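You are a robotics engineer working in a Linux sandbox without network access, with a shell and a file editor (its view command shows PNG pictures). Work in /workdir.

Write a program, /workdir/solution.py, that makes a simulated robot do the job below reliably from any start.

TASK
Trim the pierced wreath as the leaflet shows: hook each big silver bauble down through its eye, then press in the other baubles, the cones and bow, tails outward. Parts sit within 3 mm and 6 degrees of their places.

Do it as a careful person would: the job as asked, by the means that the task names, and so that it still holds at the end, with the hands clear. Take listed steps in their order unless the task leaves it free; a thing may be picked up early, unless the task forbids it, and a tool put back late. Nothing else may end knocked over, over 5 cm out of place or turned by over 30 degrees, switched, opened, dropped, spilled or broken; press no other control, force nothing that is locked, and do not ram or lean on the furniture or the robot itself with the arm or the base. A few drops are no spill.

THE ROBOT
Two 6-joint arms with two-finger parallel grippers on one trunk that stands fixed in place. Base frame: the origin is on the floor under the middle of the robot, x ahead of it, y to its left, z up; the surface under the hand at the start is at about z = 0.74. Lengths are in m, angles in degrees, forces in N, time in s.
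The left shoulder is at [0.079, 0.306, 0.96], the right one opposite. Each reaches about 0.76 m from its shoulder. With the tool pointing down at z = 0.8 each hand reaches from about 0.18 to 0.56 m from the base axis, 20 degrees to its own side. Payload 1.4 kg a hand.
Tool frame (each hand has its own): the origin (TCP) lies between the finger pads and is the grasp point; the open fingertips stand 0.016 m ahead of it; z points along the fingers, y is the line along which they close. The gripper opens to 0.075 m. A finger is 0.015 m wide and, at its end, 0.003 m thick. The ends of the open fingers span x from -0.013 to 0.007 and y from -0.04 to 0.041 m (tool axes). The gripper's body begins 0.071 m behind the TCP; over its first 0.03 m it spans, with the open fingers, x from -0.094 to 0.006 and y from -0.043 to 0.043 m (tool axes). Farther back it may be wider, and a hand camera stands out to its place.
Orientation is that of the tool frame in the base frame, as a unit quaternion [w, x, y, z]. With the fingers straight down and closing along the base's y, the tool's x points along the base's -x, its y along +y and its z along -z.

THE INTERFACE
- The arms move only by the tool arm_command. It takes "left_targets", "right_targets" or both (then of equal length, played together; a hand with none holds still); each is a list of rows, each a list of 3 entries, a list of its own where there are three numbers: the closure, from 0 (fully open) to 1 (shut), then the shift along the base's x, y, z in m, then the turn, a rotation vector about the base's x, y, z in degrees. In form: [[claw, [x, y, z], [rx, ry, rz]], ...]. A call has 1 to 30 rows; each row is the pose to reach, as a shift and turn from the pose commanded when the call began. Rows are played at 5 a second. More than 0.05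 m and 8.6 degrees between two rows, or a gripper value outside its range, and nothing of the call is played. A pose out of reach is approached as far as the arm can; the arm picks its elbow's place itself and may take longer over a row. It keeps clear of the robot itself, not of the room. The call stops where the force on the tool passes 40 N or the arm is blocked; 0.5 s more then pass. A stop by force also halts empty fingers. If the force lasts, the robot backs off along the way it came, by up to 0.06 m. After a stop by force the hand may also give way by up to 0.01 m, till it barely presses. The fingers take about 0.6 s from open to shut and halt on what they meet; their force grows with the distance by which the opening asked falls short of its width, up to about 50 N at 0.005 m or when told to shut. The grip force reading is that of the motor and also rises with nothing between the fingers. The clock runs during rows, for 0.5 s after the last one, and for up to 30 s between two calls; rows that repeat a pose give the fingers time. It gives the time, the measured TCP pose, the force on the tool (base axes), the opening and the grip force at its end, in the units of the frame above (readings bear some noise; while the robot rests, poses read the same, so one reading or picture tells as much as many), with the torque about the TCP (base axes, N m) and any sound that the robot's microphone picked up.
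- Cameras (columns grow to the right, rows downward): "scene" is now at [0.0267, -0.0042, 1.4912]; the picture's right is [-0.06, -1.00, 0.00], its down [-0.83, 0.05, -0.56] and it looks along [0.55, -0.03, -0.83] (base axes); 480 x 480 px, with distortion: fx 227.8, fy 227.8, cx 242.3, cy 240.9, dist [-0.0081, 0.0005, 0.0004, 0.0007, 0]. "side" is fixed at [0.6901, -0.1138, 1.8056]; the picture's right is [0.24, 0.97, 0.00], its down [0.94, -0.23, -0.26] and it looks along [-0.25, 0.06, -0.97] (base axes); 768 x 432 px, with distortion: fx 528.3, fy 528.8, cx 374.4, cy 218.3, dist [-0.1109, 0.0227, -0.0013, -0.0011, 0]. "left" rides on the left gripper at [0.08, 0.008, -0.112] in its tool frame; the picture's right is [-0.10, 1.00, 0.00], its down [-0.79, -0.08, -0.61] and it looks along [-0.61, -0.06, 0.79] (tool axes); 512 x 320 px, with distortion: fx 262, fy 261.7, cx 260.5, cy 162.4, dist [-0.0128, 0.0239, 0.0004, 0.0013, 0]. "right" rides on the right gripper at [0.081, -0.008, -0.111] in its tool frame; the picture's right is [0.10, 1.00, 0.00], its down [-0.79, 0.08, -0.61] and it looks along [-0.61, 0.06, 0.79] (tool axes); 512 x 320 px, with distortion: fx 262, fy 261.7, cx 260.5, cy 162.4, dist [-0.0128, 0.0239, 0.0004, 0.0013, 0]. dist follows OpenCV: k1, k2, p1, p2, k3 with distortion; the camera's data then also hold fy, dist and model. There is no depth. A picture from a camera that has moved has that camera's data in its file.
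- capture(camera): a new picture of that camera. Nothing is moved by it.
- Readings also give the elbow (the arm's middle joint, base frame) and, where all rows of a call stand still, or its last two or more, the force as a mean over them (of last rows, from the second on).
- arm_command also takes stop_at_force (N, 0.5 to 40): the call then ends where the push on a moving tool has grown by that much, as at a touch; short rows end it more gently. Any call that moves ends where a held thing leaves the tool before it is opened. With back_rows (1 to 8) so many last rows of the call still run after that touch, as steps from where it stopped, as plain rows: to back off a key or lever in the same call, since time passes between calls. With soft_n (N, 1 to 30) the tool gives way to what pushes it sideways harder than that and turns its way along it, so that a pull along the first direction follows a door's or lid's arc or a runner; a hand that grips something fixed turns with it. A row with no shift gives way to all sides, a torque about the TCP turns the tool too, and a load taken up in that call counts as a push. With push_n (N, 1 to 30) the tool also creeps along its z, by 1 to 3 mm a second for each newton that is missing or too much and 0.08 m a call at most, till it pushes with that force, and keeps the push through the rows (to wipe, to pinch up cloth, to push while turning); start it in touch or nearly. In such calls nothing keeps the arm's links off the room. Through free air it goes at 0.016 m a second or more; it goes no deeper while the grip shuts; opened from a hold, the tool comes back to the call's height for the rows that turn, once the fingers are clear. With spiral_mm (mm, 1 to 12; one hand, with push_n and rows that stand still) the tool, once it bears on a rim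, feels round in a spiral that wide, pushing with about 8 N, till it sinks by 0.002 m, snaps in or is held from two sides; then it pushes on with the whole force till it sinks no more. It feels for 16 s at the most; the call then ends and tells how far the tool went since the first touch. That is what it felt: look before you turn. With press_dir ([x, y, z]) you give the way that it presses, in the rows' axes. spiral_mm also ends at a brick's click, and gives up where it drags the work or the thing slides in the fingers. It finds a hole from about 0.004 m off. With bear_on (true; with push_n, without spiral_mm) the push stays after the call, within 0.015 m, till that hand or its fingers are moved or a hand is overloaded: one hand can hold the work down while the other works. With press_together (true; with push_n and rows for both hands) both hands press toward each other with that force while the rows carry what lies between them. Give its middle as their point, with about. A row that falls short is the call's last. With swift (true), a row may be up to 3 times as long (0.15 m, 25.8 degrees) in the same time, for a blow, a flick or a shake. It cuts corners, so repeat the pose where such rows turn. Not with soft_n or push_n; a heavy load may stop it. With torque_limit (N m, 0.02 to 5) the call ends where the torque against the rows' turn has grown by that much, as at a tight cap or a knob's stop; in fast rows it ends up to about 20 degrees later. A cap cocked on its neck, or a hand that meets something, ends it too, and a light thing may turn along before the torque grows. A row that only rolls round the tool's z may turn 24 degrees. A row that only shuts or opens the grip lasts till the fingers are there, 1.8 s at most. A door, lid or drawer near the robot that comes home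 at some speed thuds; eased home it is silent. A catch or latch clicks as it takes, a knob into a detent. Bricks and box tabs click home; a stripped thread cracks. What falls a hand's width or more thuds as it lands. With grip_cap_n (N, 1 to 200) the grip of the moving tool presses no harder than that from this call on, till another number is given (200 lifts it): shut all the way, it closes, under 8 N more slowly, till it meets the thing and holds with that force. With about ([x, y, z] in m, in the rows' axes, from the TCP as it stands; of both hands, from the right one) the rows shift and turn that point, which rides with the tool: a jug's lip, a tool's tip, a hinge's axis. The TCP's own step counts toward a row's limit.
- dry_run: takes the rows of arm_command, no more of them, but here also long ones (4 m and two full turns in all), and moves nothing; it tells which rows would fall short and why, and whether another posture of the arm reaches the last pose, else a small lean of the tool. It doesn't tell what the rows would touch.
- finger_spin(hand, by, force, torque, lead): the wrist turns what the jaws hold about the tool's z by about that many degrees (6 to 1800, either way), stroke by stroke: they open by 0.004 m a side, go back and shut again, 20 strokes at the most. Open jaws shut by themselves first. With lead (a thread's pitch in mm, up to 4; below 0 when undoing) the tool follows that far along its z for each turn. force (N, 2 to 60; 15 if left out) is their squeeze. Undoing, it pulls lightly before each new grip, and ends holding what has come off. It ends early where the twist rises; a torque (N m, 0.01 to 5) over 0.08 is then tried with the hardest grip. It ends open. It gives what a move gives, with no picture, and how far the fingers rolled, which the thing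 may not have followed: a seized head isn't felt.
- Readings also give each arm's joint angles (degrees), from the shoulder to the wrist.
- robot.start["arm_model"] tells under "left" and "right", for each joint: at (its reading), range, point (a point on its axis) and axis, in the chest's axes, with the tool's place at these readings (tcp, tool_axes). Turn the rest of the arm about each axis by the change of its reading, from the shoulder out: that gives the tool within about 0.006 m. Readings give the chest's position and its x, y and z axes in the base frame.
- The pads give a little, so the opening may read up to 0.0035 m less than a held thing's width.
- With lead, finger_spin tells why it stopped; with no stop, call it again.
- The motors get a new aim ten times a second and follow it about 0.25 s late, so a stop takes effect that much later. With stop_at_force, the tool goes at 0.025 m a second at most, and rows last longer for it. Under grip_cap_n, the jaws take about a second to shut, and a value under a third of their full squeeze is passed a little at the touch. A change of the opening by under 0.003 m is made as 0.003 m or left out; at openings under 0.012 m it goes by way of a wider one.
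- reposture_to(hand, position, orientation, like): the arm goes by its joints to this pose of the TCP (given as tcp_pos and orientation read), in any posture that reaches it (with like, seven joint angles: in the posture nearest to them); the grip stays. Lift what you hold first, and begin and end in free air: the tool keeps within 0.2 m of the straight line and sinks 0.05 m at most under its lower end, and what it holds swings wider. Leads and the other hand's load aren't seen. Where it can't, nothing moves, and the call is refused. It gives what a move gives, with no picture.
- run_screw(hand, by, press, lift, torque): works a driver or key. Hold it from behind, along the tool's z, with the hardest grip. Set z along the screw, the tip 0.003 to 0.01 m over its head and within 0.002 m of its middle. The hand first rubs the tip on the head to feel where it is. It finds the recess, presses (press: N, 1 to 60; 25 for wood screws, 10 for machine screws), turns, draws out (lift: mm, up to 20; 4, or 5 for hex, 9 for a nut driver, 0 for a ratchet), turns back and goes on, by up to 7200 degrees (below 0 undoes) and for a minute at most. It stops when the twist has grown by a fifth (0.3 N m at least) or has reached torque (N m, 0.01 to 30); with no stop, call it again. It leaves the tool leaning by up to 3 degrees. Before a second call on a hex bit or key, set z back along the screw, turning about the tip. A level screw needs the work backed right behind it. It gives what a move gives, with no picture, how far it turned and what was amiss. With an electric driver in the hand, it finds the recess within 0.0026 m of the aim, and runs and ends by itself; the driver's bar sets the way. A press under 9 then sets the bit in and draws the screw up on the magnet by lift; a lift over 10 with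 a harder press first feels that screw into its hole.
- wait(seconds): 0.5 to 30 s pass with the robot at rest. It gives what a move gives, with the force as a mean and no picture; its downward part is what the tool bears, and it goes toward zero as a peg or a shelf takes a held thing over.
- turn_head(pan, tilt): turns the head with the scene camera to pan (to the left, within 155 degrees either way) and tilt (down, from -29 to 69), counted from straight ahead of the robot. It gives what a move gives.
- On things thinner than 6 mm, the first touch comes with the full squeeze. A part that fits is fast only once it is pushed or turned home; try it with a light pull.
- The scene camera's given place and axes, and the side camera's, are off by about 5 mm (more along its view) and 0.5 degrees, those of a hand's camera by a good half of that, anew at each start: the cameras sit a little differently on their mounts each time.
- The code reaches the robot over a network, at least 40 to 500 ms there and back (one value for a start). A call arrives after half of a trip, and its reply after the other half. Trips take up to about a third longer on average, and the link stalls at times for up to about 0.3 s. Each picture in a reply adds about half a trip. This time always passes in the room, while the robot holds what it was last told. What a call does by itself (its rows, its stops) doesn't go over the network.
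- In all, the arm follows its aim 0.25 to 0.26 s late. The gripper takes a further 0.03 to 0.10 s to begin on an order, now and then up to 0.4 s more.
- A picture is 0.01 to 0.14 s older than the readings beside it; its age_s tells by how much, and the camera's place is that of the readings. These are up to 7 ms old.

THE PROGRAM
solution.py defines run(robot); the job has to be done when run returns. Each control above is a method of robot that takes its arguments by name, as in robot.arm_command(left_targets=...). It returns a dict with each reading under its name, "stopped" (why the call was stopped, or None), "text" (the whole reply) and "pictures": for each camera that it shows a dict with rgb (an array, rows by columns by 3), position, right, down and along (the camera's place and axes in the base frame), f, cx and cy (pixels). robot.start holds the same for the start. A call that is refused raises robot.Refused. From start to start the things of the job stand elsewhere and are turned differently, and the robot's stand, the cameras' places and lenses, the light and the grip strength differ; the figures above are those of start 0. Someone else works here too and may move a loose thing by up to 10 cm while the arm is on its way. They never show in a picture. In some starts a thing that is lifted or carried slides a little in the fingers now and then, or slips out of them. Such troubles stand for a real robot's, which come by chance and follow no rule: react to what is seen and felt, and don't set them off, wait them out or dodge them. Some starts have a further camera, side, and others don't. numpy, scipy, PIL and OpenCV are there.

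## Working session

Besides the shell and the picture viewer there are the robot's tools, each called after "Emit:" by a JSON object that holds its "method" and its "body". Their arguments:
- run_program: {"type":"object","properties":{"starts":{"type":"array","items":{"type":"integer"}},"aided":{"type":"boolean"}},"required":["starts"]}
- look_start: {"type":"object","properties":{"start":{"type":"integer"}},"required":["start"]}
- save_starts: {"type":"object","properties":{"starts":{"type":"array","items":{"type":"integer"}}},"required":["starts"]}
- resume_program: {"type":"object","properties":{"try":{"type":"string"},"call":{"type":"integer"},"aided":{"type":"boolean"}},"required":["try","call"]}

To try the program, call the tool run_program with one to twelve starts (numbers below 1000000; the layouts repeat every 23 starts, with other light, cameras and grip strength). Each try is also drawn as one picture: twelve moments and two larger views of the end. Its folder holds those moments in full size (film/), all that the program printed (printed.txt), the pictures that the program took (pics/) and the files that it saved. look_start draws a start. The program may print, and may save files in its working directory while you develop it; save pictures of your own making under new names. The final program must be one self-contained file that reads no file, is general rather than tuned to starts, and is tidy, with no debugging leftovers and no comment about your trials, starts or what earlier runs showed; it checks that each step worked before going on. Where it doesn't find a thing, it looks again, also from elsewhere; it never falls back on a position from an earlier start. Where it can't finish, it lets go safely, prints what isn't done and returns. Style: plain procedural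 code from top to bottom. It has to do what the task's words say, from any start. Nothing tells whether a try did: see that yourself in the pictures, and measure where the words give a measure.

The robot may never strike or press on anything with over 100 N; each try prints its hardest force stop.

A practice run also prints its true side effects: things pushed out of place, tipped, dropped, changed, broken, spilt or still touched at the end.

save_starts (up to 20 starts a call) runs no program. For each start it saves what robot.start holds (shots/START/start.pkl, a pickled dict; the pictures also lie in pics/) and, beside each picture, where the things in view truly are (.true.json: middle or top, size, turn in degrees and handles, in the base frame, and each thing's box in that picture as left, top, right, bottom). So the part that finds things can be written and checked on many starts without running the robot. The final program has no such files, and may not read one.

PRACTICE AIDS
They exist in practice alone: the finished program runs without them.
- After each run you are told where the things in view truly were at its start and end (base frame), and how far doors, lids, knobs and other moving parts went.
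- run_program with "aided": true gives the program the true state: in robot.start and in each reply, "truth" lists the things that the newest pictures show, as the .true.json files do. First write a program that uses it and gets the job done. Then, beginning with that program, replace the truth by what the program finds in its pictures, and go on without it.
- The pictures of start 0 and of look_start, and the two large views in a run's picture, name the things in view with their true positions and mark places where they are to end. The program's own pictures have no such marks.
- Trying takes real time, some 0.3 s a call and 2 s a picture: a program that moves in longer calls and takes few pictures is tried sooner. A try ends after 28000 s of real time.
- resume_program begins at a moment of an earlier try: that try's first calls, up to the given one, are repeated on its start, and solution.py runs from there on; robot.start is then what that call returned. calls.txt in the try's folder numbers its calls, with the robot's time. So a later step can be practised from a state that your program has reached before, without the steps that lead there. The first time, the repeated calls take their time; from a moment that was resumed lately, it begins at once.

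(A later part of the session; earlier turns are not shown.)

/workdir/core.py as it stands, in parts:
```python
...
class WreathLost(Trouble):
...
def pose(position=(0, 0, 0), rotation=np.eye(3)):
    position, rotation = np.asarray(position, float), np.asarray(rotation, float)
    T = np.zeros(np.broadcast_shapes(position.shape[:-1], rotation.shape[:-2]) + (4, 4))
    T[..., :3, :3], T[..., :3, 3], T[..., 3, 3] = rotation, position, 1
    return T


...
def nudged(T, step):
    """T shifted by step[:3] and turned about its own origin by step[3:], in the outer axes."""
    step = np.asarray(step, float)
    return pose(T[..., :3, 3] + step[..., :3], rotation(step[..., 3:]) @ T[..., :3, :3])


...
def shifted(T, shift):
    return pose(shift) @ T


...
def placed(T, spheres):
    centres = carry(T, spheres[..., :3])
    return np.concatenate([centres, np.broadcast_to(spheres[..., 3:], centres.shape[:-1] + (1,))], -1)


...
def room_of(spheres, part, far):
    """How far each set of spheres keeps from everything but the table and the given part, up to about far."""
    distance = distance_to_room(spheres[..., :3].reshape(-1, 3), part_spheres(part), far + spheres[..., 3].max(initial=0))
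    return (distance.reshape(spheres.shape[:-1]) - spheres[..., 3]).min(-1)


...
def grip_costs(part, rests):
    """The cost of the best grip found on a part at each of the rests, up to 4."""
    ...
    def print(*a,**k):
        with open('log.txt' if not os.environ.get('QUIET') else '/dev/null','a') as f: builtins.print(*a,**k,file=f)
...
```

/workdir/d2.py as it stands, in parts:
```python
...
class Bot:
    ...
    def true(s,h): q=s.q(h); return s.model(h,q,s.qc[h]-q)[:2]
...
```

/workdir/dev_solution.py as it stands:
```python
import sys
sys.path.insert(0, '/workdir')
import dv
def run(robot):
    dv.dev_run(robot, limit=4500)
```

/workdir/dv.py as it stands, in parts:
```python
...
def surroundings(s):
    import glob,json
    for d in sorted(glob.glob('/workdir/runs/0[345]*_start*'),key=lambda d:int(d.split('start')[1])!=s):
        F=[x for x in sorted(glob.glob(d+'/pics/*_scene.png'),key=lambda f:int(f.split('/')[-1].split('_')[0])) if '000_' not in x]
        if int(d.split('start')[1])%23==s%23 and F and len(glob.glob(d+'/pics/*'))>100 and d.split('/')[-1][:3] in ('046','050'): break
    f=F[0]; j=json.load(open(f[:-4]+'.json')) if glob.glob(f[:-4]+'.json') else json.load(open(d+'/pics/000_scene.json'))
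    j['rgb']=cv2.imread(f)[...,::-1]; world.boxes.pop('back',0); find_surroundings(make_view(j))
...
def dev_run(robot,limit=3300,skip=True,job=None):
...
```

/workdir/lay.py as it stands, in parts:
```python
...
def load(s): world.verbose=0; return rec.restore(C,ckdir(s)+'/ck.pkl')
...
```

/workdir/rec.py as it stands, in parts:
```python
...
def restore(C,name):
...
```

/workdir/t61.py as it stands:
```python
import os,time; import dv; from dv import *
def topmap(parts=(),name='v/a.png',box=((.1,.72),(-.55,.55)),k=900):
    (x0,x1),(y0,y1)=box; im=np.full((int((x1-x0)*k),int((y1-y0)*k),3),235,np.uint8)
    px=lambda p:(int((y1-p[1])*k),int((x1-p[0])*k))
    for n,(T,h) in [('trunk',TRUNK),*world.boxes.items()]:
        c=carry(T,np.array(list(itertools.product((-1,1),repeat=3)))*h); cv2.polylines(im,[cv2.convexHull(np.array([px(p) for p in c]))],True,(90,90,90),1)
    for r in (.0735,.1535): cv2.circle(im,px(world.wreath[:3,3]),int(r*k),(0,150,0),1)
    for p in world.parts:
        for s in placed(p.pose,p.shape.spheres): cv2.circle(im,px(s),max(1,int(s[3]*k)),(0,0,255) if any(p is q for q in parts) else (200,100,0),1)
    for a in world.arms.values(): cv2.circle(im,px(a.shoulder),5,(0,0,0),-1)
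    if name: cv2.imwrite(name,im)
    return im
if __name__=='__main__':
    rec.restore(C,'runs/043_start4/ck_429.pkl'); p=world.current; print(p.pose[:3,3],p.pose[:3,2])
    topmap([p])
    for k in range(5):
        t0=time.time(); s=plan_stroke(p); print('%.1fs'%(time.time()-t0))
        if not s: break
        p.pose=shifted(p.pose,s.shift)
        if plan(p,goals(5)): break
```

```bash
cd /workdir && sed -n '1,414p' runs/050_start36/log.txt | grep -E "candidate hook|STEP place [5]|stroke|raked|MOVED.*hook|no way|plan cost|no plan" | tail -42 | cut -c1-190; grep -h "candidate hook" runs/0[34]*_start13/log.txt | head -4; python3 - <<'EOF'
import json,glob
for s in range(23):
    for f in glob.glob(f'/workdir/shots/{s}/pics/*scene.true.json')[:1]:
        T=json.load(open(f)); T=T if isinstance(T,list) else T.get('things',T)
        print(s,[(t['name'].split()[-1],[round(x,2) for x in t['centre']]) for t in T if t['centre'][0]<.26])
EOF
```

```text
      MOVED ['wreath', 'hook'] [0.453, -0.049, 0.887] 173.0 83 -> [0.359, 0.049, 0.804] -96.0 1 n 512
      MOVED ['wreath', 'hook'] [0.359, 0.049, 0.804] -96.0 1 -> [0.361, 0.053, 0.802] -95.0 1 n 516
      MOVED ['wreath', 'hook'] [0.361, 0.053, 0.802] -95.0 1 -> [0.361, 0.053, 0.794] -95.0 1 n 517
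      MOVED ['wreath', 'hook'] [0.361, 0.053, 0.794] -95.0 1 -> [0.36, 0.051, 0.788] -95.0 2 n 520
      MOVED ['wreath', 'hook'] [0.36, 0.051, 0.788] -95.0 2 -> [0.36, 0.052, 0.777] -95.0 2 n 523
      MOVED ['wreath', 'hook'] [0.36, 0.052, 0.777] -95.0 2 -> [0.36, 0.052, 0.769] -95.0 2 n 526
STEP place 5 n 532 t 1165
  plan cost 0.00 edges 69218 legs []
  no plan at start 0 at goal 31825
  plan cost 0.00 edges 63219 legs []
  no plan at start 0 at goal 32983
  strokes left 1000 1 0 best -0.011
  strokes right 1000 7 0 best -0.007
  stroke right gain -0.007 -0.007 tilt 39 [-6.56  7.55  0.  ] to [-4.49  2.63 14.52 -3.75  1.74 16.33 -4.56  3.7   8.29] grip cost 4.0 [4. 4. 4.]
      MOVED ['wreath', 'hook'] [0.163, -0.112, 0.744] 17.0 90 -> [0.16, -0.107, 0.744] 20.0 90 n 547
   raked [-0.16  0.46  0.41] t=1197 n=547 tool [ 182.06 -136.28  755.01] F [-0.8 -1.5  1.6] gap 0.0 ['snap']
STEP place 5 n 550 t 1202
  plan cost 0.00 edges 65387 legs []
  no plan at start 0 at goal 31732
  plan cost 0.00 edges 64935 legs []
  no plan at start 0 at goal 32538
  strokes left 1000 0 0 best -inf
  strokes right 1000 2 0 best -0.009
  stroke right gain -0.009 -0.009 tilt 43 [-8.61  5.08  0.  ] to [-4.66  2.38  2.53 -4.56  1.96  5.01 -4.38  2.81 -1.52] grip cost 4.0 [4. 4. 4.]
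      MOVED ['wreath', 'hook'] [0.16, -0.107, 0.744] 20.0 90 -> [0.158, -0.104, 0.744] 21.0 90 n 572
   raked [-1.02  0.56  0.39] t=1247 n=572 tool [ 180.46 -133.53  755.35] F [-2.  -2.   2.6] gap 0.0 ['snap']
STEP place 5 n 575 t 1252
  plan cost 0.00 edges 66080 legs []
  no plan at start 0 at goal 31976
  plan cost 0.00 edges 66574 legs []
  no plan at start 0 at goal 32879
  strokes left 1000 0 0 best -inf
  strokes right 1000 0 0 best -inf
there is no way to bring the hook part to its place
STEP place 5 n 581 t 1268
  plan cost 0.00 edges 65915 legs []
  no plan at start 0 at goal 31976
  plan cost 0.00 edges 66635 legs []
  no plan at start 0 at goal 32779
  strokes left 1000 0 0 best -inf
  strokes right 1000 0 0 best -inf
there is no way to bring the hook part to its place
  candidate hook [176.77 -93.69 743.55] 0.87 3 True
  candidate hook [581.88 230.   744.9 ] 0.78 2 True
  candidate hook [580.95 230.4  740.89] 0.58 2 True
  candidate hook [178.04 -91.53 746.05] 0.54 2 False
0 []
1 []
2 [('hook', [0.21, 0.22, 0.74]), ('hook', [0.23, 0.13, 0.74]), ('bauble', [0.23, -0.44, 0.76]), ('bauble', [0.21, -0.32, 0.76]), ('hook', [0.22, 0.0, 0.74])]
3 []
4 [('hook', [0.21, 0.23, 0.74]), ('hook', [0.23, 0.35, 0.74])]
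5 []
6 []
7 []
8 []
9 [('bauble', [0.23, -0.13, 0.76])]
10 [('hook', [0.25, 0.15, 0.74])]
11 []
12 [('bauble', [0.25, -0.21, 0.78]), ('bauble', [0.23, -0.41, 0.76]), ('hook', [0.24, 0.26, 0.74])]
13 [('bauble', [0.25, 0.26, 0.79]), ('bauble', [0.2, -0.2, 0.76]), ('hook', [0.18, -0.08, 0.74]), ('cone', [0.18, -0.4, 0.75])]
14 []
15 [('bauble', [0.26, -0.02, 0.76]), ('bauble', [0.24, -0.3, 0.76])]
16 [('hook', [0.21, 0.29, 0.74])]
17 [('hook', [0.23, 0.34, 0.74]), ('cone', [0.23, -0.26, 0.75])]
18 [('hook', [0.25, 0.33, 0.74]), ('bauble', [0.25, -0.15, 0.78]), ('bauble', [0.26, -0.22, 0.78])]
19 []
20 [('hook', [0.26, 0.33, 0.74])]
21 []
22 []
```

```bash
cd /workdir && sed -n '1,390p' runs/050_start36/log.txt | grep -E "candidate hook|STEP place [345]|stroke|raked|MOVED.*hook.*\[0.1|no way|plan cost|no plan" | head -42 | cut -c1-190; grep -E "STEP place [345]|stroke |raked|no way|plan cost" runs/037_start13/log.txt | head -30 | cut -c1-170; python3 - <<'EOF'
import sys; sys.path.insert(0,'/workdir')
import cv2,numpy as np,glob
a=cv2.imread(glob.glob('/workdir/shots/13/pics/*scene.png')[0]); F=glob.glob('/workdir/shots/13/pics/*side.png')
a=cv2.resize(a[120:360,120:360],(720,720),interpolation=cv2.INTER_CUBIC)
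if F:
    b=cv2.imread(F[0]); o=np.zeros((720,720+768,3),np.uint8); o[:,:720]=a; o[:432,720:]=b; a=o
cv2.imwrite('/workdir/v/a.png',a)
EOF
```

```text
  candidate hook [578.12 230.55 743.7 ] 1.04 3 True
  candidate hook [178.09 -93.67 744.04] 0.95 2 True
  candidate hook [291.81 131.78 740.91] 0.91 1 True
  candidate hook [578.12 230.55 743.7 ] 0.83 0 False
  candidate hook [291.9  131.81 741.01] 0.80 0 False
  candidate hook [307.76 161.66 787.97] 0.60 0 True
  candidate hook [ 202.47 -114.12  771.97] 0.30 0 True
  plan cost 2.06 edges 2323 legs [('L', 57, 10, 1.0), ('put', 0, 10, 1.0)]
  plan cost 2.02 edges 2102 legs [('L', 57, 4, 1.0), ('put', 0, 5, 1.0)]
  plan cost 2.06 edges 2475 legs [('L', 57, 15, 1.0), ('put', 0, 16, 1.0)]
STEP place 3 n 246 t 559
  plan cost 0.00 edges 77871 legs []
  no plan at start 0 at goal 37781
  plan cost 0.00 edges 78306 legs []
  no plan at start 0 at goal 37587
  strokes left 121 1 0 best -0.013
  strokes right 420 8 0 best -0.007
  stroke right gain -0.007 -0.007 tilt 34 [ 0.96 -9.95  0.  ] to [ -1.45  -5.39 -20.06  -0.02  -6.42  -2.89  -1.4   -5.18 -19.32] grip cost 4.0 [4. 4. 4.]
      MOVED ['wreath', 'hook'] [0.177, -0.077, 0.744] -1.0 90 -> [0.178, -0.083, 0.744] -5.0 90 n 270
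   raked [ 0.53 -1.48 -0.29] t=610 n=270 tool [187.16 -85.2  755.18] F [ 1.6  4.4 -2. ] gap 0.0 []
STEP place 3 n 273 t 616
  plan cost 0.00 edges 76437 legs []
  no plan at start 0 at goal 38079
  plan cost 0.00 edges 75896 legs []
  no plan at start 0 at goal 38364
  strokes left 145 5 0 best -0.008
  strokes right 537 10 0 best -0.006
  stroke right gain -0.006 -0.006 tilt 35 [ 0.23 10.    0.  ] to [-1.79  4.39 18.28 -1.67  3.48 18.31 -1.97  4.96 20.22] grip cost 4.0 [4. 4. 4.]
STEP place 3 n 282 t 636
  plan cost 0.00 edges 78047 legs []
  no plan at start 0 at goal 38155
  plan cost 0.00 edges 78288 legs []
  no plan at start 0 at goal 37655
  strokes left 164 7 0 best -0.008
  strokes right 474 5 0 best -0.006
  stroke right gain -0.006 -0.006 tilt 35 [-0.42 -9.99  0.  ] to [ -1.7   -4.8  -11.58   0.64  -5.76   7.84  -1.64  -4.82 -14.15] grip cost 4.0 [4. 4. 4.]
      MOVED ['wreath', 'hook'] [0.178, -0.083, 0.744] -5.0 90 -> [0.179, -0.088, 0.744] -6.0 90 n 297
   raked [ 0.66 -2.56 -0.26] t=668 n=297 tool [187.03 -89.04 754.86] F [ 2.8  3.5 -1.5] gap 0.0 []
STEP place 3 n 300 t 673
  plan cost 0.00 edges 78012 legs []
  no plan at start 0 at goal 37790
  plan cost 0.00 edges 71828 legs []
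  plan cost 2.04 rounds 1 edges 148373 legs [('L', 57, 12, -1, 1.0), ('L', 57, 12, 0, 1.0)]
  plan cost 2.02 rounds 1 edges 104684 legs [('L', 57, 4, -1, 1.0), ('L', 57, 4, 0, 1.0)]
  plan cost 1.02 rounds 1 edges 82057 legs [('L', 57, 2, 0, 1.0)]
  plan cost 2.10 rounds 1 edges 71383 legs [('L', 57, 10, -1, 1.0), ('L', 57, 11, 0, 1.1)]
  plan cost 2.02 rounds 1 edges 71652 legs [('R', 57, 9, -1, 1.0), ('R', 57, 7, 0, 1.0)]
STEP place 3 n 347 t 758
there is no way to move the hook part
STEP place 3 n 353 t 780
there is no way to move the hook part
STEP place 3 n 358 t 797
there is no way to move the hook part
STEP place 3 n 363 t 812
there is no way to bring the hook part to its place
STEP place 3 n 368 t 827
there is no way to bring the hook part to its place
STEP place 3 n 373 t 845
  plan cost 5.60 rounds 7 edges 357416 legs [('L', 19, 1, -1, 1.0), ('L', 19, 1, 0, 1.0), ('R', 19, 55, -1, 1.3), ('R', 19, 35, 7, 2.3)]
STEP place 3 n 407 t 919
  plan cost 3.58 rounds 1 edges 354276 legs [('R', 19, 53, -1, 1.2), ('R', 19, 37, 7, 2.3)]
STEP place 4 n 438 t 995
  plan cost 6.78 rounds 16 edges 355385 legs [('R', 19, 8, -1, 1.0), ('R', 19, 8, 0, 1.0), ('R', 19, 48, -1, 1.2), ('R', 19, 42, 7, 1.5), ('R', 8, 10, -1, 1.0), ('R', 8, 
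  plan cost 5.72 rounds 16 edges 350273 legs [('R', 19, 20, 0, 1.0), ('R', 19, 46, -1, 1.2), ('R', 19, 44, 7, 1.5), ('R', 8, 5, -1, 1.0), ('R', 8, 5, 0, 1.0)]
  plan cost 5.74 rounds 16 edges 358614 legs [('R', 19, 11, 0, 1.0), ('R', 19, 48, -1, 1.2), ('R', 19, 42, 7, 1.5), ('R', 8, 3, -1, 1.0), ('R', 8, 3, 0, 1.0)]
STEP place 4 n 492 t 1112
  plan cost 4.69 rounds 12 edges 352086 legs [('R', 19, 49, -1, 1.2), ('R', 19, 41, 7, 1.5), ('R', 8, 9, -1, 1.0), ('R', 8, 9, 0, 1.0)]
  plan cost 3.42 rounds 4 edges 352831 legs [('R', 19, 30, 7, 1.4), ('R', 8, 5, -1, 1.0), ('R', 8, 5, 0, 1.0)]
  plan cost 3.49 rounds 3 edges 350552 legs [('R', 19, 42, 7, 1.5), ('R', 8, 11, -1, 1.0), ('R', 8, 11, 0, 1.0)]
  plan cost 3.44 rounds 4 edges 342491 legs [('R', 19, 33, 7, 1.4), ('R', 8, 4, -1, 1.0), ('R', 8, 4, 0, 1.0)]
STEP place 4 n 574 t 1300
STEP place 4 n 582 t 1324
```

View /workdir/v/a.png

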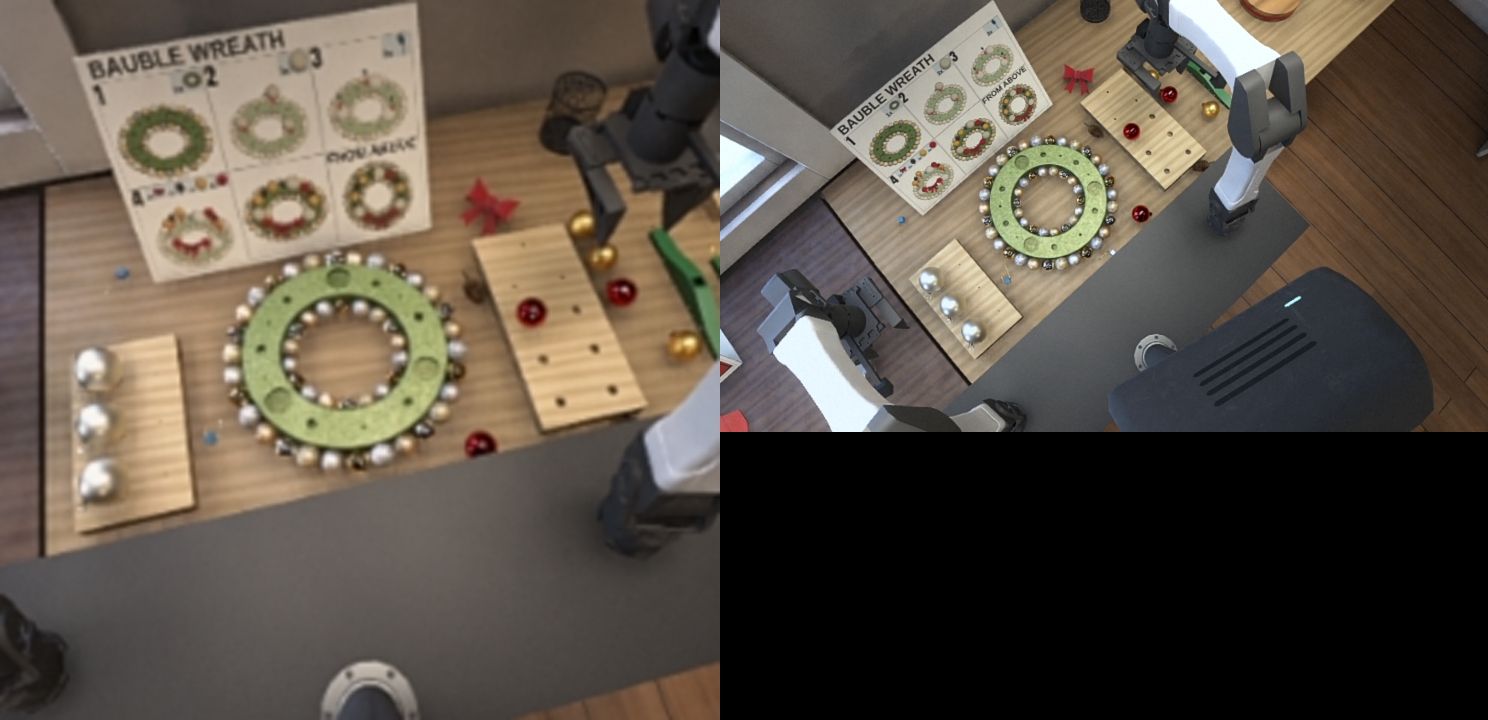

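```bash
cd /workdir && cat > t83.py <<'EOF'
from t61 import *
np.set_printoptions(precision=1,suppress=True,linewidth=220)
rec.restore(C,'runs/050_start36/ck_246.pkl'); surroundings(36)
p=min([p for p in world.parts if p.kind=='hook'],key=lambda p:p.pose[0,3]); say(p.pose, world.wreath[:3,3]*1e3, [(q.kind,np.round(q.pose[:2,3]*1e3)) for q in world.parts if q.pose[0,3]<.27])
P0=p.pose.copy()
for dx in (15,0,-10):
  for dy in (0,-25,-50,100,150):
    R=np.array([nudged(P0,[dx*MM,dy*MM,0,0,0,a*DEG]) for a in range(-180,180,20)])
    room=room_of(placed(shifted(R,.005*UP),p.shape.spheres),p,.004)
    c=np.concatenate([ (setattr(p,'pose',r) or grip_costs(p,r[None])) if m>0 else [9] for r,m in zip(R,room)]); p.pose=P0
    say(dx,dy,c)
EOF
time python3 t83.py
```

```text
[[ 1.   0.   0.1  0.2]
 [ 0.1 -0.  -1.  -0.1]
 [-0.   1.  -0.   0.7]
 [ 0.   0.   0.   1. ]] [367.8 -62.7 769.2] [('red', array([ 200., -201.])), ('hook', array([178., -94.])), ('cone', array([ 187., -396.]))]
15 0 [4. 9. 9. 9. 9. 9. 9. 9. 9. 4. 4. 4. 4. 4. 4. 4. 4. 4.]
15 -25 [4. 4. 9. 9. 9. 9. 9. 9. 4. 4. 4. 4. 4. 4. 4. 4. 4. 4.]
15 -50 [4. 4. 4. 9. 9. 9. 9. 9. 4. 4. 4. 4. 4. 4. 4. 4. 4. 4.]
15 100 [9. 9. 9. 9. 9. 9. 4. 4. 4. 4. 4. 4. 4. 4. 4. 4. 4. 4.]
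15 150 [4.  4.  4.  4.  4.  4.  1.5 4.  4.  4.  4.  4.  4.  4.  4.  4.  4.  4. ]
0 0 [4. 4. 9. 9. 9. 9. 9. 4. 4. 4. 4. 4. 4. 4. 4. 4. 4. 4.]
0 -25 [4. 4. 4. 9. 9. 9. 9. 4. 4. 4. 4. 4. 4. 4. 4. 4. 4. 4.]
0 -50 [4. 4. 4. 4. 4. 4. 4. 4. 4. 4. 4. 4. 4. 4. 4. 4. 4. 4.]
0 100 [4. 4. 9. 9. 4. 4. 4. 4. 4. 4. 4. 4. 4. 4. 4. 4. 4. 4.]
0 150 [4. 4. 4. 4. 4. 4. 4. 4. 4. 4. 4. 4. 4. 4. 4. 4. 4. 4.]
-10 0 [4. 4. 4. 9. 9. 9. 4. 4. 4. 4. 4. 4. 4. 4. 4. 4. 4. 4.]
-10 -25 [4. 4. 4. 4. 4. 4. 4. 4. 4. 4. 4. 4. 4. 4. 4. 4. 4. 4.]
-10 -50 [4. 4. 4. 4. 4. 4. 4. 4. 4. 4. 4. 4. 4. 4. 4. 4. 4. 4.]
-10 100 [4. 4. 4. 4. 4. 4. 4. 4. 4. 4. 4. 4. 4. 4. 4. 4. 4. 4.]
-10 150 [4. 4. 4. 4. 4. 4. 4. 4. 4. 4. 4. 4. 4. 4. 4. 4. 4. 4.]
real	0m59.909s
user	0m58.432s
sys	0m1.642s
```

```bash
cd /workdir && rm -rf src_053 && cp -r src src_053 && cat > solution.py <<'EOF'
import sys
sys.path.insert(0, '/workdir')
import dv
def run(robot):
    dv.dev_run(robot, limit=5000)
EOF
cp solution.py dev_solution.py; df -h /workdir | tail -1; du -sh runs
```

```text
/dev/vda        252G   13G   69G  16% /
11G	runs
```

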